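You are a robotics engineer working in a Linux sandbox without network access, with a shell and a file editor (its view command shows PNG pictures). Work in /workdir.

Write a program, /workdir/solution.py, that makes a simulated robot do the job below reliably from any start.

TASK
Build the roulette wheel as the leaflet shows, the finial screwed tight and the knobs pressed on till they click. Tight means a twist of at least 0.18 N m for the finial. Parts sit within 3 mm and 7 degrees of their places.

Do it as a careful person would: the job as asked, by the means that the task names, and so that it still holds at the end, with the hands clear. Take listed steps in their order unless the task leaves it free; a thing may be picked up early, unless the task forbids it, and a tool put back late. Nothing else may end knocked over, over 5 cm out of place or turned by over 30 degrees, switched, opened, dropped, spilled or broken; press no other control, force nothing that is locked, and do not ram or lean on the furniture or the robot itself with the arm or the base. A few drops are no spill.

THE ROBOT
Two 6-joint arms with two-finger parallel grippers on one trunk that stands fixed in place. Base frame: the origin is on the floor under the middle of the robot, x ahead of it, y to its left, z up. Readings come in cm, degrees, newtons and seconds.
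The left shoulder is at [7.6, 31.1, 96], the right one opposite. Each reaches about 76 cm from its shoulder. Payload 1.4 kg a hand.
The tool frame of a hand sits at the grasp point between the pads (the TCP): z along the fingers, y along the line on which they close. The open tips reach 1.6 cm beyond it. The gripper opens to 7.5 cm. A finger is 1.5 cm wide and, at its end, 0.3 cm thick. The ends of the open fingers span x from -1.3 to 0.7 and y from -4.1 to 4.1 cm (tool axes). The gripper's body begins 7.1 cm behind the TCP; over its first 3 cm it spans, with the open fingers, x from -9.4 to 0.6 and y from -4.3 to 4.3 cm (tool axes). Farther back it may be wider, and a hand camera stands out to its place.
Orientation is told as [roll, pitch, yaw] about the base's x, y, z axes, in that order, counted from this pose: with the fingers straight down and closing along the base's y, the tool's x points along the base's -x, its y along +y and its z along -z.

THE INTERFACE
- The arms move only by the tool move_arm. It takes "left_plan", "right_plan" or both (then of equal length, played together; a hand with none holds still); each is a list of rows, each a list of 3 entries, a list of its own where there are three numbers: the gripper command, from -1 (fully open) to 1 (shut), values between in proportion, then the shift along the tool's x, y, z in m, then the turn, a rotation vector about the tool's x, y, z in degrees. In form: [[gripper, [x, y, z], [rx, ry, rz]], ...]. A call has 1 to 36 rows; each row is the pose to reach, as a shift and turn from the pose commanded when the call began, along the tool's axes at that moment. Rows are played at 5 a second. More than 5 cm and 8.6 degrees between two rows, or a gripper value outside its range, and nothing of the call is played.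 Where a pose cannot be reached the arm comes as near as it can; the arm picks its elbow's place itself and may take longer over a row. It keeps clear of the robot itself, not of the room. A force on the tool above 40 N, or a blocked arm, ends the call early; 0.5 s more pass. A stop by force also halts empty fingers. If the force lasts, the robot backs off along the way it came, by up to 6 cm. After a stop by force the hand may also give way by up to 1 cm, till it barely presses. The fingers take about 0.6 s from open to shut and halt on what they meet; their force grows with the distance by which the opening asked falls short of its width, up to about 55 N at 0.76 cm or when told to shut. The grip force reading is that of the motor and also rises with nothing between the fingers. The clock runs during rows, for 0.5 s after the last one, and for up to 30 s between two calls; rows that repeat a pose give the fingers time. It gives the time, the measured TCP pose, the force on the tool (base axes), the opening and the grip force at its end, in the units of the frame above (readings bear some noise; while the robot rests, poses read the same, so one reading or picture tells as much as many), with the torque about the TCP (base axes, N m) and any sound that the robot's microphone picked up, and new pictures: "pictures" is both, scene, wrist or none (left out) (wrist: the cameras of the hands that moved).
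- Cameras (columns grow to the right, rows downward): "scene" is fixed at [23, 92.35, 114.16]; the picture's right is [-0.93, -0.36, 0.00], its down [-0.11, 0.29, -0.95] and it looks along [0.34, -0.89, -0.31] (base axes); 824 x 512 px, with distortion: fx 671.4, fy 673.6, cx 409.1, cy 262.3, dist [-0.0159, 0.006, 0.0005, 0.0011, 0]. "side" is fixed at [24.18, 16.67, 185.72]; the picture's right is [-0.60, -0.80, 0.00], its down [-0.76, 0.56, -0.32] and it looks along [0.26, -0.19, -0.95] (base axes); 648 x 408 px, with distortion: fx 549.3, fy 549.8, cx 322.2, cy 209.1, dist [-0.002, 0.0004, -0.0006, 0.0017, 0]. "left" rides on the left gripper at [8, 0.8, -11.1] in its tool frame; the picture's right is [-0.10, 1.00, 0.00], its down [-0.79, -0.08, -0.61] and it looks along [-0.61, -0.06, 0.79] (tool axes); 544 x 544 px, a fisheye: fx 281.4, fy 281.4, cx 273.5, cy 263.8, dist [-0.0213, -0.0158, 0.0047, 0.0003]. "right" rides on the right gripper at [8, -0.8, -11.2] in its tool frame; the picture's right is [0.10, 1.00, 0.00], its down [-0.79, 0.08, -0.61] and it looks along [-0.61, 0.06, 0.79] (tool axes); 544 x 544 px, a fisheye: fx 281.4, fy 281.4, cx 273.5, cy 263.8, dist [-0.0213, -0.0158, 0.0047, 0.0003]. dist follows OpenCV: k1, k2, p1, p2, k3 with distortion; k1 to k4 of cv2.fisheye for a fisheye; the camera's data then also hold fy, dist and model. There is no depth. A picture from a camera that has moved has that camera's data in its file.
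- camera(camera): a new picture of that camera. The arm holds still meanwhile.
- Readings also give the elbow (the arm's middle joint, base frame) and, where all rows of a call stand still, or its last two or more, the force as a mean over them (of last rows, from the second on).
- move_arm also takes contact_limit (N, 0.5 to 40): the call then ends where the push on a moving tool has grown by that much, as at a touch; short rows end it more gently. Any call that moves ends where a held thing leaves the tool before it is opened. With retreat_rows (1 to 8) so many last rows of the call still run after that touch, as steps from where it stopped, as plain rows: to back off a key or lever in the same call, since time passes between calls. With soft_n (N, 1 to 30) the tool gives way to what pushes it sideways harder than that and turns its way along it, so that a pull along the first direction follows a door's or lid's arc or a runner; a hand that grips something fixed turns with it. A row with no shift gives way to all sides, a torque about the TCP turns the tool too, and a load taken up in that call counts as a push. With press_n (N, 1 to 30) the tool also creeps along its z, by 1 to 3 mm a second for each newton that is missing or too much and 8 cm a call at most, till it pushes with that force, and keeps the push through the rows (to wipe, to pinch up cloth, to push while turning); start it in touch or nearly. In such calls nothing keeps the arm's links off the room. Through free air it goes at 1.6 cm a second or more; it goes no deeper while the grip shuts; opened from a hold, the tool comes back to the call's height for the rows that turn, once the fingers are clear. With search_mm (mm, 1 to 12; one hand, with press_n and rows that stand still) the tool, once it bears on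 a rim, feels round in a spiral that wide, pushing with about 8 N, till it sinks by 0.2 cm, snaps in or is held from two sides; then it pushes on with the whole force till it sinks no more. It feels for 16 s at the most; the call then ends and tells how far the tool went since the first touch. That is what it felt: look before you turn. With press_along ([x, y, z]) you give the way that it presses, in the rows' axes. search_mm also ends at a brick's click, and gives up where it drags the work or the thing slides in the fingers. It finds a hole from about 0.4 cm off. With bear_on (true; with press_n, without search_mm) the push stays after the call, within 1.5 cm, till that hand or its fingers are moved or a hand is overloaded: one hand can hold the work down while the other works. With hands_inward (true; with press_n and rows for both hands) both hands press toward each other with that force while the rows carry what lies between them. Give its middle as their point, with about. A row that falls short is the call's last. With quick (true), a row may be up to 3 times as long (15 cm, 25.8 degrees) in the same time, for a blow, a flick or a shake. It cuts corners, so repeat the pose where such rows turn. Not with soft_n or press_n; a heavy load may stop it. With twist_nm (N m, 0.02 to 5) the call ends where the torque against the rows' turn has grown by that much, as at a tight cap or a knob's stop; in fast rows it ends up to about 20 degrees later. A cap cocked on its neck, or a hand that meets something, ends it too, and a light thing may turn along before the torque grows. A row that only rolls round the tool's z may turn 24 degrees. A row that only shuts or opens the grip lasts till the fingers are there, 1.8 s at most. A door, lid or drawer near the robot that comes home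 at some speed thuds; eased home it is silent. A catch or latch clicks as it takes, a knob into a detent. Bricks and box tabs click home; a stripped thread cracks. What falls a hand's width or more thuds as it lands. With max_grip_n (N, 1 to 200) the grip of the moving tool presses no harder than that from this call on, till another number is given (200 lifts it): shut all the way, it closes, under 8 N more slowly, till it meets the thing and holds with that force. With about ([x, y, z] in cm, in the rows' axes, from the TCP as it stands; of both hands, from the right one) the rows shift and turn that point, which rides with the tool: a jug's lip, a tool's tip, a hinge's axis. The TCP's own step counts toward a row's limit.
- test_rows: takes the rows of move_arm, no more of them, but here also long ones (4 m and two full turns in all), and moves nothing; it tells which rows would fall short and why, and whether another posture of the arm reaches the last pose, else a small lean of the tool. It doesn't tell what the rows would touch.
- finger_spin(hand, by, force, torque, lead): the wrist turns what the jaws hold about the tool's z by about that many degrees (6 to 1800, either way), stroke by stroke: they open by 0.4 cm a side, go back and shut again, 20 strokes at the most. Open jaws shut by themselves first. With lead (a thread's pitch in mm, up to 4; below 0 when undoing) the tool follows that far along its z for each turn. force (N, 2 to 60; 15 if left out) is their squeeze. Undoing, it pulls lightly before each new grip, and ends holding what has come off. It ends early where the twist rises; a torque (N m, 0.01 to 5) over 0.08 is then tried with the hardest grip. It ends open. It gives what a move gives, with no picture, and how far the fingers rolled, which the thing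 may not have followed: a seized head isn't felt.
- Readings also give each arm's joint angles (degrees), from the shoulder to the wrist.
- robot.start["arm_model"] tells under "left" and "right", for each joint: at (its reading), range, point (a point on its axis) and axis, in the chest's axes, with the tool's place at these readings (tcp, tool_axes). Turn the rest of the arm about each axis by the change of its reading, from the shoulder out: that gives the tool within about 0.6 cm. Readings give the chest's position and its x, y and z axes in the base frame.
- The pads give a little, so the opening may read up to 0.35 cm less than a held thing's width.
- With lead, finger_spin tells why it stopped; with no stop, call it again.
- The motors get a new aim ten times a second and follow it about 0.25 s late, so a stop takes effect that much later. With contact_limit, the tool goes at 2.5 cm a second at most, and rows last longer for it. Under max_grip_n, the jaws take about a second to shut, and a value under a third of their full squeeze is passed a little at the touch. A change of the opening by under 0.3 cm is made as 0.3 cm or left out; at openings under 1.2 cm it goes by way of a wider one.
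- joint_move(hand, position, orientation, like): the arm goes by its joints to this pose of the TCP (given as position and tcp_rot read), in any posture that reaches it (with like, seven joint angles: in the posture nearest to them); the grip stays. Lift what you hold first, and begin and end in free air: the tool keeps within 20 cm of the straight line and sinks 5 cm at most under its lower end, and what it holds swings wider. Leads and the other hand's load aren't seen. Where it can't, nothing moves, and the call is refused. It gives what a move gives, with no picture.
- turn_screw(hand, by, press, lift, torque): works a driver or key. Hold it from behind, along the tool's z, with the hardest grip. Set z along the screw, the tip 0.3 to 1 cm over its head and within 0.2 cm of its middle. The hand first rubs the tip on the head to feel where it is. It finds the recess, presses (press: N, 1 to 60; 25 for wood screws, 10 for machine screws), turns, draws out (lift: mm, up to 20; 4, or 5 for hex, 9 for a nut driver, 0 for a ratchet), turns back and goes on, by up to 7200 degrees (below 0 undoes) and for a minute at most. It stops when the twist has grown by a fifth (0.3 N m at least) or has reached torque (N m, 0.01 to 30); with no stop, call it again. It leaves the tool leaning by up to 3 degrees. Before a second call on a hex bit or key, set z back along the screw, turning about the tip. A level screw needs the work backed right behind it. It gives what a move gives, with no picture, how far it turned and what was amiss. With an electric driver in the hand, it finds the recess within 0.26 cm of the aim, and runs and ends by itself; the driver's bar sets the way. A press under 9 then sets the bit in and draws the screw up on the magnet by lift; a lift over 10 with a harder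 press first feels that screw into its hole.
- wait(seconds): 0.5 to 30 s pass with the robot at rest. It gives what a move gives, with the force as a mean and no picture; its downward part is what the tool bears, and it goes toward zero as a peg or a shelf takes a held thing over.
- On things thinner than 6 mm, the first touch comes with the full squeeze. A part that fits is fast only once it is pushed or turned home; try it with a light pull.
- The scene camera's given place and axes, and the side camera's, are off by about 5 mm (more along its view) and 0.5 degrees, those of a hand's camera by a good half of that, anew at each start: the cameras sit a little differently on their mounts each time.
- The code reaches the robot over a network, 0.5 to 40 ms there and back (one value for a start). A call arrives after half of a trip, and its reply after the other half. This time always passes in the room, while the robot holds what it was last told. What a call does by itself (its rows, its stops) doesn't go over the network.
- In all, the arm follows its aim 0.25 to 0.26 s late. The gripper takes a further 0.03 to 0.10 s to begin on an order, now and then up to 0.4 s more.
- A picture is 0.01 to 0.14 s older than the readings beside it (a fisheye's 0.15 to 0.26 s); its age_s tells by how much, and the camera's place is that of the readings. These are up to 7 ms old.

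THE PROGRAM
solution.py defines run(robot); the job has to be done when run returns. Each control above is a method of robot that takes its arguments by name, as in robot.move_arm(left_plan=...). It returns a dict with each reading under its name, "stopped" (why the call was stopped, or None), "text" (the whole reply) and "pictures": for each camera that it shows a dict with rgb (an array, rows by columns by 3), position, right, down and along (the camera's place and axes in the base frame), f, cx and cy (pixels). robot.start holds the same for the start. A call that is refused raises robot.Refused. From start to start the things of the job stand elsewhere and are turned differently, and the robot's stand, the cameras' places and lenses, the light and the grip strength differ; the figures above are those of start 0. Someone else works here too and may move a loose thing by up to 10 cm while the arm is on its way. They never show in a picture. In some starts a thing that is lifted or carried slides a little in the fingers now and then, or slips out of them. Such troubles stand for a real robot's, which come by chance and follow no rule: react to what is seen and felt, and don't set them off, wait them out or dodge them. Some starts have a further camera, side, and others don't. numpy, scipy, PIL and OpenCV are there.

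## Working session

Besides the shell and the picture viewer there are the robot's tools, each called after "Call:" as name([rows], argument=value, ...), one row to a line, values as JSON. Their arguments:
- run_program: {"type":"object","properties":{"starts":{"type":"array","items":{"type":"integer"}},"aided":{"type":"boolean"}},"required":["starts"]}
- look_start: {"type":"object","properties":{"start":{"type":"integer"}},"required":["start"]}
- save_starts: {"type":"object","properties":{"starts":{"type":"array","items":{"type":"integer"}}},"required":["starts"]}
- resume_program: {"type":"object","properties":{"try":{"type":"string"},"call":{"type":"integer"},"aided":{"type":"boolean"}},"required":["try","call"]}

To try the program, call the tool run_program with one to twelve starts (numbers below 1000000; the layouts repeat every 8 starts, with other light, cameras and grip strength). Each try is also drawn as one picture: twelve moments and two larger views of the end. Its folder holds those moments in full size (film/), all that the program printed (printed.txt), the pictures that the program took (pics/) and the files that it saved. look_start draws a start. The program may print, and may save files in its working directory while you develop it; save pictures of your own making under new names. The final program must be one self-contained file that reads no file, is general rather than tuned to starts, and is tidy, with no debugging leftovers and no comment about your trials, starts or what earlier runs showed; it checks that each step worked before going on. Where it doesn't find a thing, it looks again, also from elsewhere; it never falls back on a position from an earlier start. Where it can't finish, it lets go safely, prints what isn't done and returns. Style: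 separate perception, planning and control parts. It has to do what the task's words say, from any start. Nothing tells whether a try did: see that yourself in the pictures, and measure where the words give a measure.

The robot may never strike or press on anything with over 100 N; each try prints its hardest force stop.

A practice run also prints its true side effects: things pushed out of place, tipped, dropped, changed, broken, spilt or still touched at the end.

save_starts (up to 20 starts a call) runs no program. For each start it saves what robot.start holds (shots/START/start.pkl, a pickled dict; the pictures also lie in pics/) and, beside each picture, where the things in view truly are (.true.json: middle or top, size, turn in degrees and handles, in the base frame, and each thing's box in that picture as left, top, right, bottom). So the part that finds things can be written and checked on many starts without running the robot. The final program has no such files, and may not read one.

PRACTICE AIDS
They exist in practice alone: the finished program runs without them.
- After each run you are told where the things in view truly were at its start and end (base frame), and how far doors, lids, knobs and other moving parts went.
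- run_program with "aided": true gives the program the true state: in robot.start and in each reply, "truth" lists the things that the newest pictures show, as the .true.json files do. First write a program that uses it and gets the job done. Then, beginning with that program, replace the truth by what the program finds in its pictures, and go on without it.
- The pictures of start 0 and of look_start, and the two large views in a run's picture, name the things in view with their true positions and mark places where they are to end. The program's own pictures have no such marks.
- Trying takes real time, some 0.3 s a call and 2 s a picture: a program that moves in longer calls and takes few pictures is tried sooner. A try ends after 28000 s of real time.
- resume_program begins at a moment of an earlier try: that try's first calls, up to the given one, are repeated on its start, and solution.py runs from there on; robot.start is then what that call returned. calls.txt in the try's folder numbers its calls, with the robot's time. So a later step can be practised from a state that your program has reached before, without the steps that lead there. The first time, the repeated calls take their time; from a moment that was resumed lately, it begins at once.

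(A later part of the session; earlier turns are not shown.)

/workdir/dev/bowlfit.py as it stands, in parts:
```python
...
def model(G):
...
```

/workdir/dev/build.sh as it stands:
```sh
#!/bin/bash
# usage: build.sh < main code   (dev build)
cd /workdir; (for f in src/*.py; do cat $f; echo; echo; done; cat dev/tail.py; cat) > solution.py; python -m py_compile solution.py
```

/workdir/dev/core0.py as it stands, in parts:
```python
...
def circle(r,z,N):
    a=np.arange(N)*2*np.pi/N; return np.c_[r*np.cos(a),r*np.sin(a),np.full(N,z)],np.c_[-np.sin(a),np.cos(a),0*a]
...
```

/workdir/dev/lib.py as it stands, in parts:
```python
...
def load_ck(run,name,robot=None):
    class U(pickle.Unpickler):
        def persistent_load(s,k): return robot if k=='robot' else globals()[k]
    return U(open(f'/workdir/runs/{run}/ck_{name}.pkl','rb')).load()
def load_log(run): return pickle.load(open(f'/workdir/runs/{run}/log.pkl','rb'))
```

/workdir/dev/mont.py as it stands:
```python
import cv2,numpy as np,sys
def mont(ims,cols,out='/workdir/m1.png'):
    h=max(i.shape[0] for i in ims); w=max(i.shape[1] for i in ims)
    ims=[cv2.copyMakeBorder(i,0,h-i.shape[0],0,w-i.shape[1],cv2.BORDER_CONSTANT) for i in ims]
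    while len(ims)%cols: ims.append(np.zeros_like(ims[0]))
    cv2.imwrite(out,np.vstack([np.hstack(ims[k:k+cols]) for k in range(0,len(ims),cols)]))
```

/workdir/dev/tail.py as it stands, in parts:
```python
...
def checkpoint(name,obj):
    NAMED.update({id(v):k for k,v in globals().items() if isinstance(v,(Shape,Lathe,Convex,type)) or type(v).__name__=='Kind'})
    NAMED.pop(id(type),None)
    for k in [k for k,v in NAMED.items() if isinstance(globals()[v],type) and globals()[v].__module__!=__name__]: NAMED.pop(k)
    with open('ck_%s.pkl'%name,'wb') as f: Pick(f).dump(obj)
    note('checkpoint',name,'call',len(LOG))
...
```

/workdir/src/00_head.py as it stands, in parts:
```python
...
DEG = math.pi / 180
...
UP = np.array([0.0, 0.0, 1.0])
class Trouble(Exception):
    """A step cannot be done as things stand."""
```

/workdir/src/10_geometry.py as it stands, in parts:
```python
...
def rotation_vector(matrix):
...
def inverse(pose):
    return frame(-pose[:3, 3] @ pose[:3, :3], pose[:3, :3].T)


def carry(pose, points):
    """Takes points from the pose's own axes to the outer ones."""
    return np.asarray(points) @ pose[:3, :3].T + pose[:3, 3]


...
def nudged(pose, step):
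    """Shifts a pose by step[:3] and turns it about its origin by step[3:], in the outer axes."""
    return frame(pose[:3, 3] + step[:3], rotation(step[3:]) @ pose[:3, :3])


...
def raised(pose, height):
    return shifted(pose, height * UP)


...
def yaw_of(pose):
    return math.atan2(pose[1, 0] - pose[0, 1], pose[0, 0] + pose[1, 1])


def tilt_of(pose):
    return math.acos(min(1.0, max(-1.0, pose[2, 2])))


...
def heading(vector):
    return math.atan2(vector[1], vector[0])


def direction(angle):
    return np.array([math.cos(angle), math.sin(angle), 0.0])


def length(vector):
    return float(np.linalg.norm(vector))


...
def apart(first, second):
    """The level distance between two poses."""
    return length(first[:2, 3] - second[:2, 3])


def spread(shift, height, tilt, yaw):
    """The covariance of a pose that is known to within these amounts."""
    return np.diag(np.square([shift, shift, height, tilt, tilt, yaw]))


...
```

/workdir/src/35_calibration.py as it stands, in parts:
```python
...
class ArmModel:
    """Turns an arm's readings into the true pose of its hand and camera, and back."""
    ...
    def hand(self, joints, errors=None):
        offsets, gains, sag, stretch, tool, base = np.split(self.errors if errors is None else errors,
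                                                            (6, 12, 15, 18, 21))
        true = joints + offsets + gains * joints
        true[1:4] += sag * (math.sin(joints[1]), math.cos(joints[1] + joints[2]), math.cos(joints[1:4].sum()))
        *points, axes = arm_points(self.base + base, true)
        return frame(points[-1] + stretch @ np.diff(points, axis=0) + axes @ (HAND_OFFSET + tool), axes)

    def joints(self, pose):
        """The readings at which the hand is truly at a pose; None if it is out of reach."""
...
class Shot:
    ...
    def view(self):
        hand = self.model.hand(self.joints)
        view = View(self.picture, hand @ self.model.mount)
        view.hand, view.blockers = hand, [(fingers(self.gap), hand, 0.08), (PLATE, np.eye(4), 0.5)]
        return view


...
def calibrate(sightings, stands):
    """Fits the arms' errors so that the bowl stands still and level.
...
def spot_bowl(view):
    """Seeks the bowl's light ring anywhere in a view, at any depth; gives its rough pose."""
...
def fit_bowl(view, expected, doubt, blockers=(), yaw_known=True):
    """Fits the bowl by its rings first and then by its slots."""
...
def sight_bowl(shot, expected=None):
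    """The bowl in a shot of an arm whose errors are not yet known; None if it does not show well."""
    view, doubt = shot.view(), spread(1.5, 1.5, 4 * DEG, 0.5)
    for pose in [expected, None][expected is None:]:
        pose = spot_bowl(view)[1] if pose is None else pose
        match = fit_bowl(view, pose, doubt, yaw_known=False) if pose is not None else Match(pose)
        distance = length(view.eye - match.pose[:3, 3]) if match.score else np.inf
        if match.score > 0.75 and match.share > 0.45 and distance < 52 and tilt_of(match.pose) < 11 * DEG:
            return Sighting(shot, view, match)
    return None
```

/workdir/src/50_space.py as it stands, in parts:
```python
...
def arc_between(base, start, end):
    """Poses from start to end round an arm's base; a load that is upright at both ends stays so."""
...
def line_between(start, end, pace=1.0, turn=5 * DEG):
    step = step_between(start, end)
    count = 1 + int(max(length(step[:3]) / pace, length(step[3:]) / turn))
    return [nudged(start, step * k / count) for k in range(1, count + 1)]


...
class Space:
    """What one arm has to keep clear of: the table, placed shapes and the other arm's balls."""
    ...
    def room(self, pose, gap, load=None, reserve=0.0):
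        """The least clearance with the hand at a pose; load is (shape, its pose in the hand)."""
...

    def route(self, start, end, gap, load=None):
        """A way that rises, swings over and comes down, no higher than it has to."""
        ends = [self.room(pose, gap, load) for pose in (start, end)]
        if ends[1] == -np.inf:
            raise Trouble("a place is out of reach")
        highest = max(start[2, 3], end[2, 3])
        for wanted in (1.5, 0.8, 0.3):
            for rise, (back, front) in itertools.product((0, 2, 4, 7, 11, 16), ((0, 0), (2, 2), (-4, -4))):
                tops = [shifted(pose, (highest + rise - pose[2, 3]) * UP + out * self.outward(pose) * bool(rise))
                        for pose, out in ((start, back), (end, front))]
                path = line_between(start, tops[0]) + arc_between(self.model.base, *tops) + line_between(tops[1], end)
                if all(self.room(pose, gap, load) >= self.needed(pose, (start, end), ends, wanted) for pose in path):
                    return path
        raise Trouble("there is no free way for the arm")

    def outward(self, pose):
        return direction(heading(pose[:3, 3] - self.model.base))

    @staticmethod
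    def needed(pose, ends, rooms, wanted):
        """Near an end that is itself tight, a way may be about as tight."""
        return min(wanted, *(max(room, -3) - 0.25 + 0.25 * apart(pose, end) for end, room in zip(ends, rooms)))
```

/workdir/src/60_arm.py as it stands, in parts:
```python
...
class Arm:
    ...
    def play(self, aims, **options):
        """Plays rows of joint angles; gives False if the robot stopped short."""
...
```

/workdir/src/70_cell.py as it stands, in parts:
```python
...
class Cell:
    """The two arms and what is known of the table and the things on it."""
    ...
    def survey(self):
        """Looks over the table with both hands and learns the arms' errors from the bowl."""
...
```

Call:
run_program(starts=[18,24], aided=true)

```text
start 18: the program ran to its end; ended at 48 s after 22 calls; force stops 0; side effects: none; picture: runs/011_start18/film.png
truly, at the start (base frame, cm): roulette bowl middle [34.1, -30.6, 76.8], turned -91.0 degrees; ball bearing middle [17.6, -7.4, 74.5], turned -86.0 degrees; roulette rotor middle [42.3, -59.8, 79.0], turned -89.0 degrees; turret middle [28.1, -7.8, 75.7], turned -94.0 degrees; handle cross middle [43.6, -6.9, 74.7], turned -18.0 degrees; ball deflector middle [22.8, -51.2, 76.0], turned -100.0 degrees; ball deflector middle [22.0, -55.7, 76.0], turned -100.0 degrees; ball deflector middle [21.2, -60.3, 76.0], turned -100.0 degrees; ball deflector middle [20.4, -64.8, 76.0], turned -100.0 degrees; ball deflector middle [27.7, -52.1, 76.0], turned -100.0 degrees; ball deflector middle [26.9, -56.6, 76.0], turned -100.0 degrees; ball deflector middle [26.1, -61.1, 76.0], turned -100.0 degrees; ball deflector middle [25.3, -65.7, 76.0], turned -100.0 degrees; finial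 middle [18.2, 0.9, 75.7], turned -86.0 degrees; handle knob middle [26.8, -12.2, 74.9], turned -75.0 degrees; handle knob middle [40.9, 8.2, 74.9], turned -94.0 degrees
truly, at the end (base frame, cm): roulette bowl middle [34.1, -30.6, 76.8], turned -91.0 degrees; ball bearing middle [17.6, -7.4, 74.5], turned -86.0 degrees; roulette rotor middle [42.3, -59.8, 79.0], turned -89.0 degrees; turret middle [28.1, -7.8, 75.7], turned -94.0 degrees; handle cross middle [43.6, -6.9, 74.7], turned -18.0 degrees; ball deflector middle [22.8, -51.2, 76.0], turned -100.0 degrees; ball deflector middle [22.0, -55.7, 76.0], turned -100.0 degrees; ball deflector middle [21.2, -60.3, 76.0], turned -100.0 degrees; ball deflector middle [20.4, -64.8, 76.0], turned -100.0 degrees; ball deflector middle [27.7, -52.1, 76.0], turned -100.0 degrees; ball deflector middle [26.9, -56.6, 76.0], turned -100.0 degrees; ball deflector middle [26.1, -61.1, 76.0], turned -100.0 degrees; ball deflector middle [25.3, -65.7, 76.0], turned -100.0 degrees; finial middle [18.2, 0.9, 75.7], turned -86.0 degrees; handle knob middle [26.8, -12.2, 74.9], turned -75.0 degrees; handle knob middle [40.9, 8.2, 74.9], turned -94.0 degrees
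ast):
  File "solution.py", line 1189, in run
    try: main(r)
         ~~~~^^^
  File "solution.py", line 1193, in main
    c=Cell(robot); c.survey(); checkpoint('survey',c)
                   ~~~~~~~~^^
  File "solution.py", line 1133, in survey
    self.go(arm, pose, floor=11)
    ~~~~~~~^^^^^^^^^^^^^^^^^^^^^
  File "solution.py", line 1108, in go
    path = self.space(arm, floor=floor).route(arm.hand, pose, max(arm.gap, arm.opening), arm.load)
  File "solution.py", line 928, in route
    raise Trouble("there is no free way for the arm")
<run_path>.Trouble: there is no free way for the arm

start 24: the program ran to its end; ended at 85 s after 35 calls; force stops 0; side effects: none; picture: runs/011_start24/film.png
truly, at the start (base frame, cm): roulette bowl middle [59.9, 4.3, 76.8], turned -91.0 degrees; ball bearing middle [49.1, 28.6, 74.5], turned -85.0 degrees; roulette rotor middle [67.3, -22.5, 79.0], turned -92.0 degrees; turret middle [42.5, 28.5, 75.7], turned -119.0 degrees; handle cross middle [65.0, 27.5, 74.7], turned -45.0 degrees; ball deflector middle [48.8, -19.2, 76.0], turned -89.0 degrees; ball deflector middle [48.9, -23.8, 76.0], turned -89.0 degrees; ball deflector middle [48.9, -28.4, 76.0], turned -89.0 degrees; ball deflector middle [49.0, -33.0, 76.0], turned -89.0 degrees; ball deflector middle [53.8, -19.2, 76.0], turned -89.0 degrees; ball deflector middle [53.9, -23.8, 76.0], turned -89.0 degrees; ball deflector middle [53.9, -28.4, 76.0], turned -89.0 degrees; ball deflector middle [54.0, -33.0, 76.0], turned -89.0 degrees; finial middle [46.6, 34.2, 75.7], turned -92.0 degrees; handle knob middle [55.0, 36.3, 74.9], turned -78.0 degrees; handle knob middle [56.8, 44.2, 74.9], turned -95.0 degrees
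truly, at the end (base frame, cm): roulette bowl middle [59.9, 4.3, 76.8], turned -91.0 degrees; ball bearing middle [49.1, 28.6, 74.5], turned -85.0 degrees; roulette rotor middle [67.3, -22.5, 79.0], turned -92.0 degrees; turret middle [42.5, 28.5, 75.7], turned -119.0 degrees; handle cross middle [65.0, 27.5, 74.7], turned -45.0 degrees; ball deflector middle [48.8, -19.2, 76.0], turned -89.0 degrees; ball deflector middle [48.9, -23.8, 76.0], turned -89.0 degrees; ball deflector middle [48.9, -28.4, 76.0], turned -89.0 degrees; ball deflector middle [49.0, -33.0, 76.0], turned -89.0 degrees; ball deflector middle [53.8, -19.2, 76.0], turned -89.0 degrees; ball deflector middle [53.9, -23.8, 76.0], turned -89.0 degrees; ball deflector middle [53.9, -28.4, 76.0], turned -89.0 degrees; ball deflector middle [54.0, -33.0, 76.0], turned -89.0 degrees; finial middle [46.6, 34.2, 75.7], turned -92.0 degrees; handle knob middle [55.0, 36.3, 74.9], turned -78.0 degrees; handle knob middle [56.8, 44.2, 74.9], turned -95.0 degrees
ast):
  File "solution.py", line 1189, in run
    try: main(r)
         ~~~~^^^
  File "solution.py", line 1193, in main
    c=Cell(robot); c.survey(); checkpoint('survey',c)
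                   ~~~~~~~~^^
  File "solution.py", line 1133, in survey
    self.go(arm, pose, floor=11)
    ~~~~~~~^^^^^^^^^^^^^^^^^^^^^
  File "solution.py", line 1108, in go
    path = self.space(arm, floor=floor).route(arm.hand, pose, max(arm.gap, arm.opening), arm.load)
  File "solution.py", line 928, in route
    raise Trouble("there is no free way for the arm")
<run_path>.Trouble: there is no free way for the arm
```

```bash
cd /workdir/dev; cat >> lib.py <<'E'
class ReplayEnd(Exception): pass
class Replay:
    class Refused(Exception): pass
    def __init__(s,run,at=0):
        s.start,s.log=load_log(run); s.i=at
    def __getattr__(s,name):
        if name.startswith('_'): raise AttributeError(name)
        def call(**kw):
            if s.i>=len(s.log) or s.log[s.i][0]!=name: raise ReplayEnd((s.i,name))
            s.i+=1; return s.log[s.i-1][2]
        return call
E
cat > t1.py <<'E'
from lib import *
old=Space.route
def route(s,a,b,gap,load=None):
    try: return old(s,a,b,gap,load)
    except Trouble:
        print(a[:3,3],b[:3,3]); 
        for p in [a]+arc_between(s.model.base,a,b):
            q=s.model.joints(p); print(p[:3,3],None if q is None else q/DEG,round(s.room(p,gap),2))
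        raise
Space.route=route
for run in('011_start18','011_start24'):
    c=Cell(Replay(run))
    try: c.survey()
    except Exception as e: print(repr(e))
E
python t1.py; cat ../runs/011*/notes.txt | grep learn
```

```text
learn 3 29.85880190657838 [0.1 4.1 3.9] [ 34.05 -31.19  74.92] -2.3355407383464364 1
[28.28 47.73 99.97] [ 19.52 -15.27  94.85]
[28.28 47.73 99.97] [39.62  4.68  6.45 73.67  0.53 -0.38] 3.0
[29.06 47.21 99.89] [37.83  5.17  6.11 73.36  0.39  0.35] 3.0
[29.82 46.66 99.81] [36.04  5.66  5.76 73.06  0.24  1.08] 3.0
[30.58 46.07 99.73] [34.26  6.15  5.41 72.76  0.09  1.8 ] 3.0
[31.32 45.46 99.64] [32.47  6.64  5.06 72.46 -0.07  2.53] 3.0
[32.04 44.82 99.56] [30.69  7.13  4.69 72.18 -0.23  3.27] 3.0
[32.75 44.14 99.48] [28.91  7.62  4.33 71.9  -0.4   4.  ] 3.0
[33.45 43.44 99.4 ] [27.13  8.12  3.95 71.63 -0.57  4.73] 3.0
[34.12 42.7  99.32] [25.36  8.62  3.57 71.36 -0.74  5.47] 3.0
[34.78 41.94 99.24] [23.58  9.12  3.18 71.11 -0.92  6.21] 3.0
[35.41 41.15 99.16] [21.81  9.62  2.79 70.86 -1.1   6.94] 3.0
[36.02 40.33 99.08] [20.04 10.12  2.38 70.62 -1.29  7.68] 3.0
[36.62 39.48 98.99] [18.28 10.63  1.98 70.38 -1.48  8.42] 3.0
[37.18 38.61 98.91] [16.51 11.14  1.56 70.16 -1.68  9.17] 3.0
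[37.72 37.71 98.83] [14.75 11.65  1.14 69.94 -1.87  9.91] 3.0
[38.24 36.79 98.75] [12.99 12.16  0.7  69.73 -2.08 10.65] 3.0
[38.73 35.84 98.67] [11.23 12.68  0.26 69.53 -2.28 11.4 ] 3.0
[39.19 34.86 98.59] [ 9.47 13.2  -0.18 69.34 -2.49 12.14] 3.0
[39.62 33.87 98.51] [ 7.71 13.72 -0.64 69.15 -2.7  12.89] 3.0
[40.02 32.85 98.43] [ 5.96 14.25 -1.1  68.98 -2.92 13.64] 3.0
[40.39 31.81 98.34] [ 4.2  14.78 -1.58 68.81 -3.14 14.38] 3.0
[40.73 30.75 98.26] [ 2.45 15.31 -2.06 68.66 -3.36 15.13] 3.0
[41.03 29.67 98.18] [ 0.7  15.85 -2.55 68.51 -3.59 15.88] 3.0
[41.3  28.57 98.1 ] [-1.05 16.39 -3.06 68.38 -3.82 16.63] 3.0
[41.54 27.46 98.02] [-2.79 16.93 -3.57 68.25 -4.06 17.38] 3.0
[41.74 26.33 97.94] [-4.54 17.48 -4.09 68.14 -4.29 18.13] 3.0
[41.9  25.18 97.86] [-6.29 18.03 -4.62 68.03 -4.53 18.89] 3.0
[42.03 24.02 97.77] [-8.03 18.59 -5.17 67.94 -4.78 19.64] 3.0
[42.12 22.85 97.69] [-9.77 19.15 -5.72 67.86 -5.02 20.39] 3.0
[42.17 21.67 97.61] [-11.51  19.71  -6.29  67.79  -5.27  21.15] 3.0
[42.18 20.47 97.53] [-13.25  20.28  -6.87  67.73  -5.52  21.9 ] 3.0
[42.16 19.27 97.45] [-14.99  20.85  -7.46  67.68  -5.78  22.66] 3.0
[42.09 18.06 97.37] [-16.73  21.43  -8.06  67.64  -6.03  23.41] 3.0
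[41.98 16.85 97.29] [-18.47  22.02  -8.68  67.62  -6.29  24.17] 3.0
[41.83 15.63 97.21] [-20.2   22.61  -9.31  67.61  -6.56  24.93] 3.0
[41.64 14.41 97.12] [-21.94  23.21  -9.95  67.61  -6.82  25.68] 3.0
[41.41 13.18 97.04] [-23.67  23.81 -10.61  67.63  -7.09  26.44] 3.0
[41.14 11.96 96.96] [-25.41  24.42 -11.29  67.66  -7.36  27.2 ] 3.0
[40.82 10.73 96.88] [-27.14  25.03 -11.98  67.7   -7.63  27.96] 3.0
[40.47  9.51 96.8 ] [-28.87  25.66 -12.68  67.76  -7.9   28.72] 3.0
[40.07  8.29 96.72] [-30.6   26.29 -13.41  67.83  -8.18  29.48] 3.0
[39.62  7.08 96.64] [-32.33  26.92 -14.15  67.92  -8.46  30.24] 3.0
[39.14  5.87 96.55] [-34.06  27.57 -14.91  68.02  -8.74  31.01] 3.0
[38.61  4.67 96.47] [-35.79  28.22 -15.69  68.14  -9.02  31.77] 3.0
[38.04  3.48 96.39] [-37.52  28.88 -16.48  68.28  -9.3   32.53] 3.0
[37.42  2.31 96.31] [-39.25  29.55 -17.3   68.43  -9.58  33.3 ] 3.0
[36.77  1.14 96.23] [-40.98  30.23 -18.14  68.6   -9.87  34.06] 3.0
[36.07 -0.01 96.15] [-42.71  30.93 -19.01  68.79 -10.16  34.83] 3.0
[35.33 -1.14 96.07] [-44.43  31.63 -19.89  69.   -10.44  35.6 ] 3.0
[34.55 -2.26 95.99] [-46.16  32.34 -20.81  69.22 -10.73  36.36] 3.0
[33.72 -3.36 95.9 ] [-47.89  33.06 -21.75  69.47 -11.02  37.13] 3.0
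[32.86 -4.44 95.82] [-49.61  33.8  -22.71  69.74 -11.31  37.9 ] 3.0
[31.95 -5.5  95.74] [-51.34  34.55 -23.71  70.03 -11.61  38.67] 3.0
[31.01 -6.53 95.66] [-53.06  35.31 -24.74  70.34 -11.9   39.44] 3.0
[30.03 -7.54 95.58] [-54.79  36.09 -25.8   70.68 -12.19  40.21] 3.0
[29.   -8.52 95.5 ] [-56.51  36.89 -26.89  71.04 -12.49  40.99] 3.0
[27.94 -9.48 95.42] [-58.24  37.7  -28.03  71.43 -12.78  41.76] 3.0
[ 26.85 -10.4   95.34] [-59.96  38.53 -29.21  71.84 -13.08  42.53] 3.0
[ 25.71 -11.3   95.25] [-61.69  39.38 -30.43  72.29 -13.37  43.31] 3.0
[ 24.54 -12.16  95.17] [-63.41  40.26 -31.69  72.77 -13.67  44.09] 3.0
[ 23.34 -12.99  95.09] [-65.14  41.15 -33.01  73.28 -13.96  44.86] 3.0
[ 22.1  -13.79  95.01] [-66.86  42.08 -34.39  73.82 -14.26  45.64] 3.0
[ 20.83 -14.55  94.93] [-68.59  43.04 -35.83  74.41 -14.55  46.42] 3.0
[ 19.52 -15.27  94.85] [-70.31  44.03 -37.35  75.04 -14.85  47.21] 3.0
Trouble('there is no free way for the arm')
learn 2 29.708113146298473 [3.2 5.5] [59.44  2.85 74.74] -2.4940096696330785 1
[ 26.86 -47.55  98.65] [34.78 -1.94 90.89]
[ 26.86 -47.55  98.65] [-39.82   5.21   7.04  72.95  -0.41   0.08] 3.0
[ 27.73 -46.98  98.46] [-37.61   6.23   6.38  72.95  -0.29  -1.33] 3.0
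[ 28.58 -46.38  98.27] [-35.4    7.25   5.71  72.98  -0.19  -2.72] 3.0
[ 29.41 -45.74  98.08] [-33.18   8.27   5.01  73.03  -0.11  -4.12] 3.0
[ 30.23 -45.05  97.89] [-30.95   9.29   4.3   73.09  -0.04  -5.51] 3.0
[ 31.03 -44.33  97.7 ] [-28.72  10.31   3.58  73.17   0.    -6.89] 3.0
[ 31.81 -43.57  97.51] [-26.48  11.33   2.84  73.27   0.03  -8.27] 3.0
[ 32.56 -42.77  97.32] [-24.24  12.34   2.09  73.38   0.03  -9.64] 3.0
[ 33.29 -41.94  97.14] [-21.99  13.35   1.33  73.51   0.02 -11.01] 3.0
[ 34.   -41.07  96.95] [-19.74  14.36   0.56  73.65  -0.   -12.38] 3.0
[ 34.67 -40.16  96.76] [-17.48  15.36  -0.23  73.8   -0.05 -13.74] 3.0
[ 35.32 -39.22  96.57] [-15.22  16.36  -1.02  73.96  -0.11 -15.1 ] 3.0
[ 35.94 -38.24  96.38] [-12.96  17.35  -1.82  74.13  -0.19 -16.45] 3.0
[ 36.52 -37.24  96.19] [-10.69  18.34  -2.63  74.31  -0.29 -17.8 ] 3.0
[ 37.07 -36.2   96.  ] [ -8.42  19.32  -3.45  74.5   -0.41 -19.15] 3.0
[ 37.58 -35.13  95.81] [ -6.15  20.3   -4.27  74.69  -0.54 -20.49] 3.0
[ 38.06 -34.03  95.62] [ -3.88  21.27  -5.09  74.89  -0.69 -21.83] 3.0
[ 38.5  -32.91  95.43] [ -1.6   22.23  -5.92  75.09  -0.85 -23.17] 3.0
[ 38.9  -31.76  95.24] [  0.68  23.18  -6.75  75.3   -1.03 -24.5 ] 3.0
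[ 39.25 -30.58  95.05] [  2.96  24.13  -7.59  75.51  -1.23 -25.83] 3.0
[ 39.57 -29.38  94.86] [  5.24  25.06  -8.42  75.72  -1.44 -27.16] 3.0
[ 39.84 -28.16  94.67] [  7.52  25.99  -9.25  75.92  -1.67 -28.49] 3.0
[ 40.07 -26.91  94.48] [  9.81  26.9  -10.08  76.13  -1.91 -29.81] 3.0
[ 40.25 -25.65  94.3 ] [ 12.09  27.81 -10.91  76.33  -2.16 -31.13] 3.0
[ 40.38 -24.38  94.11] [ 14.37  28.71 -11.73  76.53  -2.43 -32.45] 3.0
[ 40.46 -23.08  93.92] [ 16.66  29.59 -12.54  76.72  -2.71 -33.77] 3.0
[ 40.5  -21.78  93.73] [ 18.94  30.46 -13.35  76.91  -3.01 -35.09] 3.0
[ 40.49 -20.46  93.54] [ 21.22  31.32 -14.15  77.09  -3.32 -36.4 ] 3.0
[ 40.42 -19.13  93.35] [ 23.51  32.17 -14.94  77.26  -3.64 -37.72] 3.0
[ 40.31 -17.8   93.16] [ 25.79  33.01 -15.72  77.41  -3.98 -39.03] 3.0
[ 40.14 -16.46  92.97] [ 28.07  33.83 -16.48  77.56  -4.32 -40.35] 3.0
[ 39.92 -15.11  92.78] [ 30.35  34.63 -17.24  77.69  -4.68 -41.66] 3.0
[ 39.65 -13.77  92.59] [ 32.63  35.43 -17.97  77.81  -5.05 -42.98] 3.0
[ 39.32 -12.42  92.4 ] [ 34.9   36.2  -18.69  77.91  -5.43 -44.3 ] 3.0
[ 38.95 -11.08  92.21] [ 37.18  36.96 -19.39  78.    -5.81 -45.61] 3.0
[38.51 -9.74 92.02] [ 39.45  37.7  -20.07  78.06  -6.21 -46.93] 3.0
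[38.03 -8.41 91.83] [ 41.72  38.43 -20.73  78.11  -6.62 -48.25] 3.0
[37.48 -7.09 91.65] [ 43.99  39.14 -21.36  78.13  -7.04 -49.58] 3.0
[36.89 -5.78 91.46] [ 46.25  39.83 -21.97  78.13  -7.46 -50.9 ] 3.0
[36.24 -4.48 91.27] [ 48.51  40.5  -22.56  78.11  -7.89 -52.23] 3.0
[35.54 -3.2  91.08] [ 50.77  41.15 -23.11  78.06  -8.33 -53.56] 3.0
[34.78 -1.94 90.89] [ 53.02  41.78 -23.64  77.98  -8.78 -54.9 ] 3.0
Trouble('there is no free way for the arm')
[22 34s] learn 3 29.86 [0.1 4.1 3.9] [ 34.05 -31.19  74.92] -2.34 1
[22 29s] learn 2 29.71 [3.2 5.5] [59.44  2.85 74.74] -2.49 1
```

```bash
cd /workdir/src; python - <<'E'
s=open('50_space.py').read()
a=s.index('    def route(')
s=s[:a]+'''    def route(self, start, end, gap, load=None):
        """A way that rises, swings over and comes down, no higher than it has to."""
        rooms = [self.room(pose, gap, load) for pose in (start, end)]
        if rooms[1] == -np.inf:
            raise Trouble("a place is out of reach")

        def free(path, wanted):
            """Near an end that is itself tight, a way may be about as tight."""
            return all(self.room(pose, gap, load) >= min(wanted, *(
                max(room, -3) - 0.25 + 0.25 * apart(pose, tight) for tight, room in zip((start, end), rooms)))
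                for pose in path[::-1])

        for wanted in (1.5, 0.8, 0.3):
            ups, downs = ([next((path for path in self.climbs(pose, rise) if free(path, wanted)), None)
                           for rise in (0, 2, 4, 7, 11, 16)] for pose in (start, end))
            pairs = [(up, down) for up in ups for down in downs if up and down]
            for up, down in sorted(pairs, key=lambda pair: pair[0][-1][2, 3] + pair[1][-1][2, 3]):
                over = arc_between(self.model.base, up[-1], down[-1])
                if free(over[::5], wanted) and free(over, wanted):
                    return up[1:] + over + down[-2::-1]
        raise Trouble("there is no free way for the arm")

    def climbs(self, pose, rise):
        """Ways up from a pose: straight, or drawing in or leaning out where the wrist has no more play."""
        if not rise:
            yield [pose]
            return
        out = direction(heading(pose[:3, 3] - self.model.base))
        for shift, lean in ((0, 0), (-3, 0), (3, 0), (0, 10), (-6, 10), (0, 22)):
            first = raised(pose, min(rise, 2))
            top = nudged(pose, np.r_[rise * UP + shift * out, lean * DEG * np.cross(out, UP)])
            yield [pose] + line_between(pose, first) + line_between(first, top)
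'''
open('50_space.py','w').write(s)
E
cd ../dev; cat > t1.py <<'E'
from lib import *
ims=[]
for run in('011_start18',):
    c=Cell(Replay(run)); c.learn=lambda s:1/0
    try: c.survey()
    except Exception as e: print(repr(e))
    for s in c.overview:
        v=s.view(); sc,T=spot_bowl(v); m=fit_bowl(v,T,spread(1.5,1.5,4*DEG,.5),yaw_known=False)
        print(round(sc,2),round(m.score,2),round(m.share,2),m.pose[:3,3],round(yaw_of(m.pose)/DEG,1),round(tilt_of(m.pose)/DEG,1),round(length(v.eye-m.pose[:3,3])))
        im=v.rgb[:400,:,::-1].copy()
        if m.outline:
            for p in m.outline.pixels: cv2.circle(im,tuple(np.round(p).astype(int)),0,(0,0,255))
        ims.append(cv2.resize(im,None,fx=.65,fy=.65,interpolation=cv2.INTER_AREA))
mont(ims,5)
E
python t1.py
```

```text
ZeroDivisionError('division by zero')
0.12 0.29 0.94 [26.4  48.61 72.41] 17.8 4.3 37
0.11 0.34 0.66 [ 77.88 -48.93  57.04] 12.6 6.9 106
0.14 0.34 0.98 [ 39.67 -27.05  58.48] -2.6 4.0 78
0.53 0.83 1.0 [ 33.01 -28.85  73.13] -0.9 4.3 52
0.53 0.86 1.0 [ 33.08 -28.64  72.28] -0.7 4.5 52
0.32 0.71 0.64 [ 33.38 -29.95  74.07] 0.6 2.8 39
0.28 0.86 0.43 [ 33.26 -30.76  74.65] 1.1 3.1 34
0.49 0.9 0.93 [ 33.26 -29.68  74.04] 0.9 2.6 35
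0.16 0.95 0.31 [ 34.33 -30.63  73.72] 1.0 2.2 40
0.48 0.9 0.99 [ 33.58 -30.02  73.47] 0.9 3.4 43
```

View /workdir/m1.png

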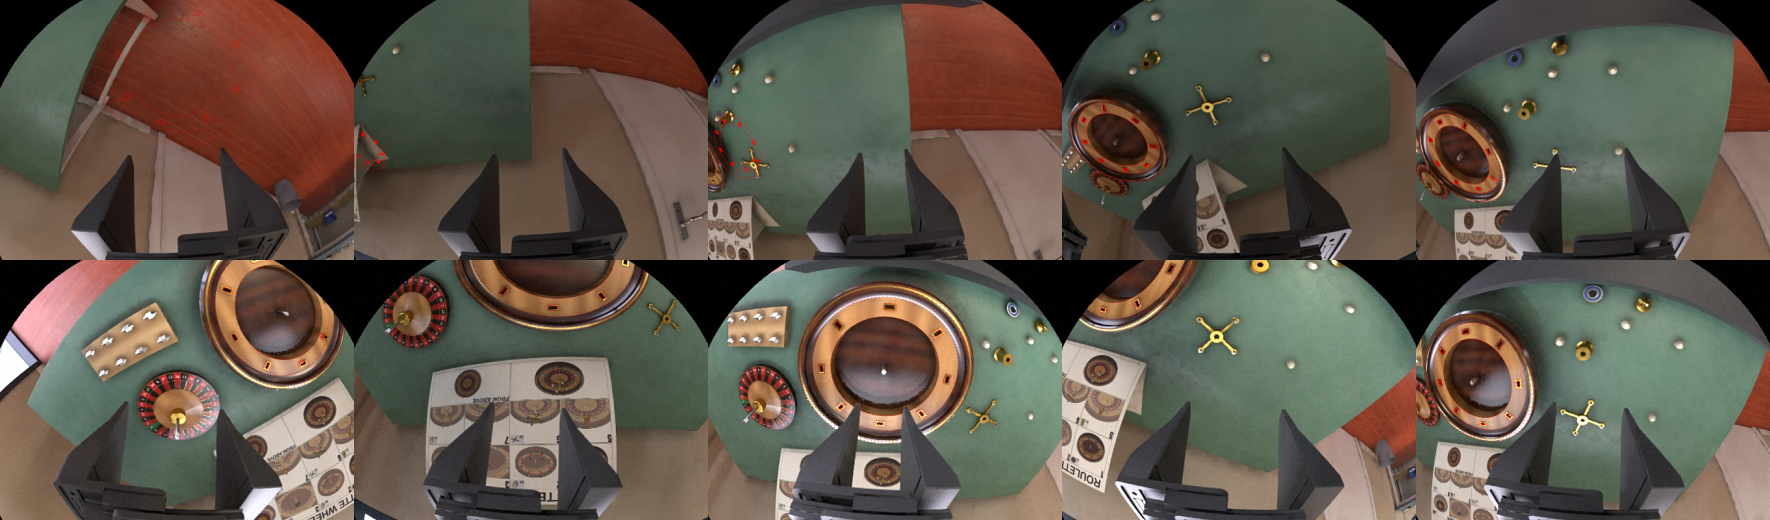

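```bash
cd /workdir/src; sed -i 's/match.share > 0.45 and distance < 52/match.share > 0.3 and distance < 60/' 35_calibration.py; cd ../dev; ./build.sh <<'E'
def main(robot):
    c=Cell(robot); c.survey(); checkpoint('survey',c)
E
```

```text
(no output)
```

Call:
run_program(starts=[18,24], aided=true)

```text
start 18: the program ran to its end; ended at 127 s after 48 calls; force stops 0; side effects: none; picture: runs/012_start18/film.png
truly, at the start (base frame, cm): roulette bowl middle [34.1, -30.6, 76.8], turned -91.0 degrees; ball bearing middle [17.6, -7.4, 74.5], turned -86.0 degrees; roulette rotor middle [42.3, -59.8, 79.0], turned -89.0 degrees; turret middle [28.1, -7.8, 75.7], turned -94.0 degrees; handle cross middle [43.6, -6.9, 74.7], turned -18.0 degrees; ball deflector middle [22.8, -51.2, 76.0], turned -100.0 degrees; ball deflector middle [22.0, -55.7, 76.0], turned -100.0 degrees; ball deflector middle [21.2, -60.3, 76.0], turned -100.0 degrees; ball deflector middle [20.4, -64.8, 76.0], turned -100.0 degrees; ball deflector middle [27.7, -52.1, 76.0], turned -100.0 degrees; ball deflector middle [26.9, -56.6, 76.0], turned -100.0 degrees; ball deflector middle [26.1, -61.1, 76.0], turned -100.0 degrees; ball deflector middle [25.3, -65.7, 76.0], turned -100.0 degrees; finial middle [18.2, 0.9, 75.7], turned -86.0 degrees; handle knob middle [26.8, -12.2, 74.9], turned -75.0 degrees; handle knob middle [40.9, 8.2, 74.9], turned -94.0 degrees
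truly, at the end (base frame, cm): roulette bowl middle [34.1, -30.6, 76.8], turned -91.0 degrees; ball bearing middle [17.6, -7.4, 74.5], turned -86.0 degrees; roulette rotor middle [42.3, -59.8, 79.0], turned -89.0 degrees; turret middle [28.1, -7.8, 75.7], turned -94.0 degrees; handle cross middle [43.6, -6.9, 74.7], turned -18.0 degrees; ball deflector middle [22.8, -51.2, 76.0], turned -100.0 degrees; ball deflector middle [22.0, -55.7, 76.0], turned -100.0 degrees; ball deflector middle [21.2, -60.3, 76.0], turned -100.0 degrees; ball deflector middle [20.4, -64.8, 76.0], turned -100.0 degrees; ball deflector middle [27.7, -52.1, 76.0], turned -100.0 degrees; ball deflector middle [26.9, -56.6, 76.0], turned -100.0 degrees; ball deflector middle [26.1, -61.1, 76.0], turned -100.0 degrees; ball deflector middle [25.3, -65.7, 76.0], turned -100.0 degrees; finial middle [18.2, 0.9, 75.7], turned -86.0 degrees; handle knob middle [26.8, -12.2, 74.9], turned -75.0 degrees; handle knob middle [40.9, 8.2, 74.9], turned -94.0 degrees

start 24: the program ran to its end; ended at 120 s after 48 calls; force stops 0; side effects: none; picture: runs/012_start24/film.png
truly, at the start (base frame, cm): roulette bowl middle [59.9, 4.3, 76.8], turned -91.0 degrees; ball bearing middle [49.1, 28.6, 74.5], turned -85.0 degrees; roulette rotor middle [67.3, -22.5, 79.0], turned -92.0 degrees; turret middle [42.5, 28.5, 75.7], turned -119.0 degrees; handle cross middle [65.0, 27.5, 74.7], turned -45.0 degrees; ball deflector middle [48.8, -19.2, 76.0], turned -89.0 degrees; ball deflector middle [48.9, -23.8, 76.0], turned -89.0 degrees; ball deflector middle [48.9, -28.4, 76.0], turned -89.0 degrees; ball deflector middle [49.0, -33.0, 76.0], turned -89.0 degrees; ball deflector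 middle [53.8, -19.2, 76.0], turned -89.0 degrees; ball deflector middle [53.9, -23.8, 76.0], turned -89.0 degrees; ball deflector middle [53.9, -28.4, 76.0], turned -89.0 degrees; ball deflector middle [54.0, -33.0, 76.0], turned -89.0 degrees; finial middle [46.6, 34.2, 75.7], turned -92.0 degrees; handle knob middle [55.0, 36.3, 74.9], turned -78.0 degrees; handle knob middle [56.8, 44.2, 74.9], turned -95.0 degrees
truly, at the end (base frame, cm): roulette bowl middle [59.9, 4.3, 76.8], turned -91.0 degrees; ball bearing middle [49.1, 28.6, 74.5], turned -85.0 degrees; roulette rotor middle [67.3, -22.5, 79.0], turned -92.0 degrees; turret middle [42.5, 28.5, 75.7], turned -119.0 degrees; handle cross middle [65.0, 27.5, 74.7], turned -45.0 degrees; ball deflector middle [48.8, -19.2, 76.0], turned -89.0 degrees; ball deflector middle [48.9, -23.8, 76.0], turned -89.0 degrees; ball deflector middle [48.9, -28.4, 76.0], turned -89.0 degrees; ball deflector middle [49.0, -33.0, 76.0], turned -89.0 degrees; ball deflector middle [53.8, -19.2, 76.0], turned -89.0 degrees; ball deflector middle [53.9, -23.8, 76.0], turned -89.0 degrees; ball deflector middle [53.9, -28.4, 76.0], turned -89.0 degrees; ball deflector middle [54.0, -33.0, 76.0], turned -89.0 degrees; finial middle [46.6, 34.2, 75.7], turned -92.0 degrees; handle knob middle [55.0, 36.3, 74.9], turned -78.0 degrees; handle knob middle [56.8, 44.2, 74.9], turned -95.0 degrees
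```

```bash
cd /workdir; cat runs/012*/notes.txt
```

```text
[22 32s] learn 6 57.16 [0.5 0.5 5.5 4.3 2.1 4.3] [ 34.04 -31.33  74.8 ] -2.47 1
[48 70s] learn 18 198.95 [5.3 3.3 5.3 2.9 3.2 6.9 3.5 1.5 4.6 1.1 3.7 3.  2.9 3.  4.5 1.2 2.2 3.4] [ 34.2  -31.39  74.18] -2.73 1
[48 70s] checkpoint survey call 48
[22 29s] learn 5 70.89 [3.6 1.5 5.5 3.6 5.9] [59.71  2.94 74.69] -2.11 1
[48 65s] learn 17 173.68 [5.9 3.3 4.3 8.  3.3 2.3 2.6 3.1 3.1 1.1 2.2 4.1 1.4 2.9 2.4 1.5 3.9] [59.82  3.09 74.32] -2.08 1
[48 65s] checkpoint survey call 48
```

```bash
cd /workdir/dev; cat > t2.py <<'E'
from lib import *
for run in('012_start18','012_start24'):
    c=load_ck(run,'survey'); S=[s for s in (sight_bowl(s,c.bowl.pose) for s in c.overview) if s]
    H=[s.hand_in_bowl.copy() for s in S]
    for sc in(1,1.01,1.02,1.03):
        for s,h in zip(S,H): s.hand_in_bowl=h.copy(); eye=carry(h,s.model.mount[:3,3]); s.hand_in_bowl[:3,3]+=(sc-1)*(eye-[0,0,4])
        r=calibrate(S,[0]*len(S)); print(run,sc,round(r.cost),r.bowls[0][:3,3],round(yaw_of(r.bowls[0])/DEG,2))
        if sc in(1,1.02):
            for m,e in r.errors.items(): print('   ',np.round(e/ArmModel.DEVIATIONS,1))
    for s,h in zip(S,H):
        b=s.model.hand(s.joints)@inverse(h); print(s.model.base[1],s.joints/DEG,b[:3,3],rotation_vector(b[:3,:3])/DEG)
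E
python t2.py
```

```text
012_start18 1 218 [ 34.2  -31.38  74.18] -2.74
    [-0.7 -0.2  0.  -1.3  0.4  0.2 -0.4  0.3 -0.  -0.5  0.4 -0.3  1.3 -0.3  0.6 -0.4  0.8 -0.5  0.7  0.1 -0.7 -0.1 -0.6  0.2]
    [-0.4 -0.4  0.4 -0.6 -0.7  0.8  0.   0.3 -0.4  0.2  1.7 -0.7  0.3 -0.2  0.9 -0.3 -0.9 -0.1 -0.3 -0.3 -1.6  0.1  0.6 -0.2]
012_start18 1.01 217 [ 34.43 -31.5   74.11] -2.65
012_start18 1.02 228 [ 34.67 -31.61  74.04] -2.57
    [-0.4 -0.4  0.1 -1.2  0.4  0.2  0.8  0.7  0.8 -0.4  0.3 -0.4  1.8 -0.4  0.2  0.6  1.5 -0.2  2.   0.3 -1.  -0.   0.8  0. ]
    [-0.3 -0.3  0.1 -0.5 -0.7  0.8  0.3  0.3  0.5  0.5  1.6 -0.6  0.4 -0.2  0.6  0.8  0.5  0.   1.2 -0.4 -1.6  0.  -0.8 -0. ]
012_start18 1.03 252 [ 34.91 -31.72  73.97] -2.48
30.02 [-38.07  33.35 -29.25  73.99   2.18  -9.76] [ 34.14 -31.25  73.78] [ 0.24  0.02 -3.09]
30.02 [-42.74  17.61  -1.37  73.84  -0.06 -39.84] [ 34.01 -31.48  73.98] [ 0.01  0.01 -2.92]
-29.98 [-40.05  17.64  -5.99  75.66  -0.1   -0.05] [ 33.99 -31.64  74.01] [-0.65  0.64 -2.91]
-29.98 [ -4.93  30.54 -29.61  73.97   0.08   0.07] [ 34.06 -31.55  74.43] [-1.81  1.55 -3.11]
-29.98 [-0.18  4.87 13.85 71.38 -0.1   0.22] [ 34.13 -31.55  74.18] [-0.35  0.04 -2.96]
-29.98 [ 38.    33.32 -29.41  74.34  -1.87   9.4 ] [ 34.27 -31.17  73.91] [ 1.04 -0.51 -2.85]
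-29.98 [42.88 17.65 -1.23 73.36 -0.05 39.98] [ 34.22 -31.11  73.91] [ 0.9   0.37 -2.67]
30.02 [-70.32  43.78 -37.34  75.4  -14.81  47.39] [ 34.19 -31.45  74.38] [-0.23 -0.13 -2.85]
30.02 [-55.78  38.81 -18.2   45.79 -37.21  48.9 ] [ 34.2  -31.39  74.12] [ 0.05  0.14 -2.72]
30.02 [-78.47  31.08 -13.25  52.65 -11.83  22.6 ] [ 34.08 -31.45  74.42] [-0.07  0.05 -2.79]
30.02 [-56.42  21.52   6.07  33.73 -26.19  33.91] [ 34.21 -31.37  74.14] [ 0.    0.09 -2.81]
30.02 [-72.83  33.45 -10.86  34.01  13.76 -18.17] [ 34.16 -31.32  74.27] [ 0.01  0.24 -2.45]
30.02 [-59.52  54.36 -44.88  59.07  24.43 -42.96] [ 34.27 -31.4   74.11] [-0.14  0.18 -2.62]
-29.98 [-29.4   -9.12  28.13  70.17  -2.    54.4 ] [ 34.1  -31.47  74.11] [-0.27  0.01 -2.44]
-29.98 [ 37.71 -15.41  43.39  58.67 -42.92  79.82] [ 34.39 -31.31  74.16] [ 0.17 -0.13 -2.49]
-29.98 [ 12.1   33.99 -11.5   77.45   7.44  26.39] [ 34.   -31.19  74.18] [ 0.15  0.42 -2.68]
-29.98 [ 14.26 -36.22  52.67  35.81  -8.29   9.67] [ 34.13 -31.37  74.16] [ 0.03  0.09 -2.82]
-29.98 [-19.3  -12.89  50.53  22.09  34.07 -42.39] [ 34.2  -31.45  74.17] [-0.24  0.12 -2.66]
-29.98 [ 34.69   0.16  30.61  65.39  -0.03 -32.56] [ 34.1  -31.36  74.18] [ 0.3   0.35 -2.86]
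012_start24 1 174 [59.81  3.09 74.32] -2.09
    [-0.1 -0.2  0.  -0.3 -0.9  0.3 -0.4  0.5 -0.4 -0.7  0.8 -0.8  0.8 -0.3  0.8 -0.5  0.  -0.3  0.6 -0.1 -1.2 -0.  -0.9  0. ]
    [-0.4 -0.2  0.2  0.6 -0.2 -0.3 -0.1  0.7 -0.2 -1.2  0.6 -0.6  0.6 -0.3  0.9 -0.7  0.1 -0.2  0.7  0.3 -0.7  0.   0.9 -0. ]
012_start24 1.01 174 [60.16  3.06 74.33] -2.11
012_start24 1.02 188 [60.5   3.04 74.32] -2.13
    [-0.  -0.3 -0.1 -0.2 -0.9  0.3  0.5  0.8  0.5 -0.4  0.7 -0.7  1.3 -0.5  0.6  1.1  1.3  0.1  1.8  0.3 -1.5 -0.   0.7  0.1]
    [-0.5 -0.3  0.   0.8 -0.2 -0.3  1.   1.1  0.8 -1.   0.5 -0.4  1.1 -0.5  0.5  0.5  1.  -0.   2.1  0.4 -1.   0.  -0.7 -0.1]
012_start24 1.03 217 [60.85  3.02 74.31] -2.15
29.98 [  5.09  30.49 -29.16  73.86  -0.1   -0.01] [59.61  3.23 73.89] [ 0.64  0.15 -2.43]
29.98 [-0.05  4.7  13.83 71.38  0.1   0.05] [59.66  2.86 74.01] [-0.06  0.36 -2.5 ]
29.98 [-37.82  33.54 -29.57  74.28   1.92  -9.61] [59.77  2.96 74.48] [-0.4   0.09 -2.09]
-30.02 [ -4.96  30.43 -29.93  74.2   -0.11   0.04] [59.61  2.6  73.66] [-0.83  0.32 -1.72]
-30.02 [ 37.72  32.53 -29.19  74.21  -1.93   9.59] [59.65  3.06 74.28] [ 0.14  0.43 -1.97]
29.98 [-15.99   9.13  16.18  56.22 -38.59  73.53] [59.85  3.   74.38] [ 0.04 -0.25 -2.08]
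29.98 [-12.49  38.85 -28.73  67.18 -37.54  67.76] [59.82  3.12 74.24] [-0.15  0.09 -2.02]
29.98 [-29.68  43.34 -22.63  31.96 -11.16  16.12] [59.7   2.96 74.28] [-0.28  0.18 -2.01]
29.98 [-9.65 18.29  7.76 21.12 -1.06  3.41] [59.94  3.26 74.29] [ 0.02  0.07 -1.94]
29.98 [-27.92  13.46  16.85  38.67  30.19 -46.85] [59.77  3.03 74.35] [-0.09  0.04 -2.14]
29.98 [-35.46  36.06 -19.76  54.3   36.01 -55.89] [59.83  3.09 74.39] [-0.13  0.06 -2.15]
-30.02 [ 46.46  39.73 -31.01  65.35 -39.67  68.55] [59.73  3.19 74.39] [ 0.17  0.34 -2.07]
-30.02 [ 29.7   44.47 -24.74  30.43 -13.6   17.32] [59.87  3.07 74.32] [-0.09 -0.13 -2.19]
-30.02 [49.58 18.68  7.65 18.78 -3.61  4.52] [59.72  2.99 74.3 ] [ 0.06  0.27 -2.31]
-30.02 [ 37.81  46.63 -41.86  71.93   1.76  -5.73] [59.79  3.27 74.35] [ 0.13 -0.12 -1.82]
-30.02 [ 31.26  12.17  15.35  37.38  27.44 -45.89] [59.85  3.05 74.33] [ 0.14  0.02 -2.18]
-30.02 [ 23.25  37.41 -22.14  53.04  33.62 -55.4 ] [59.79  3.22 74.19] [ 0.1  -0.1  -2.02]
```

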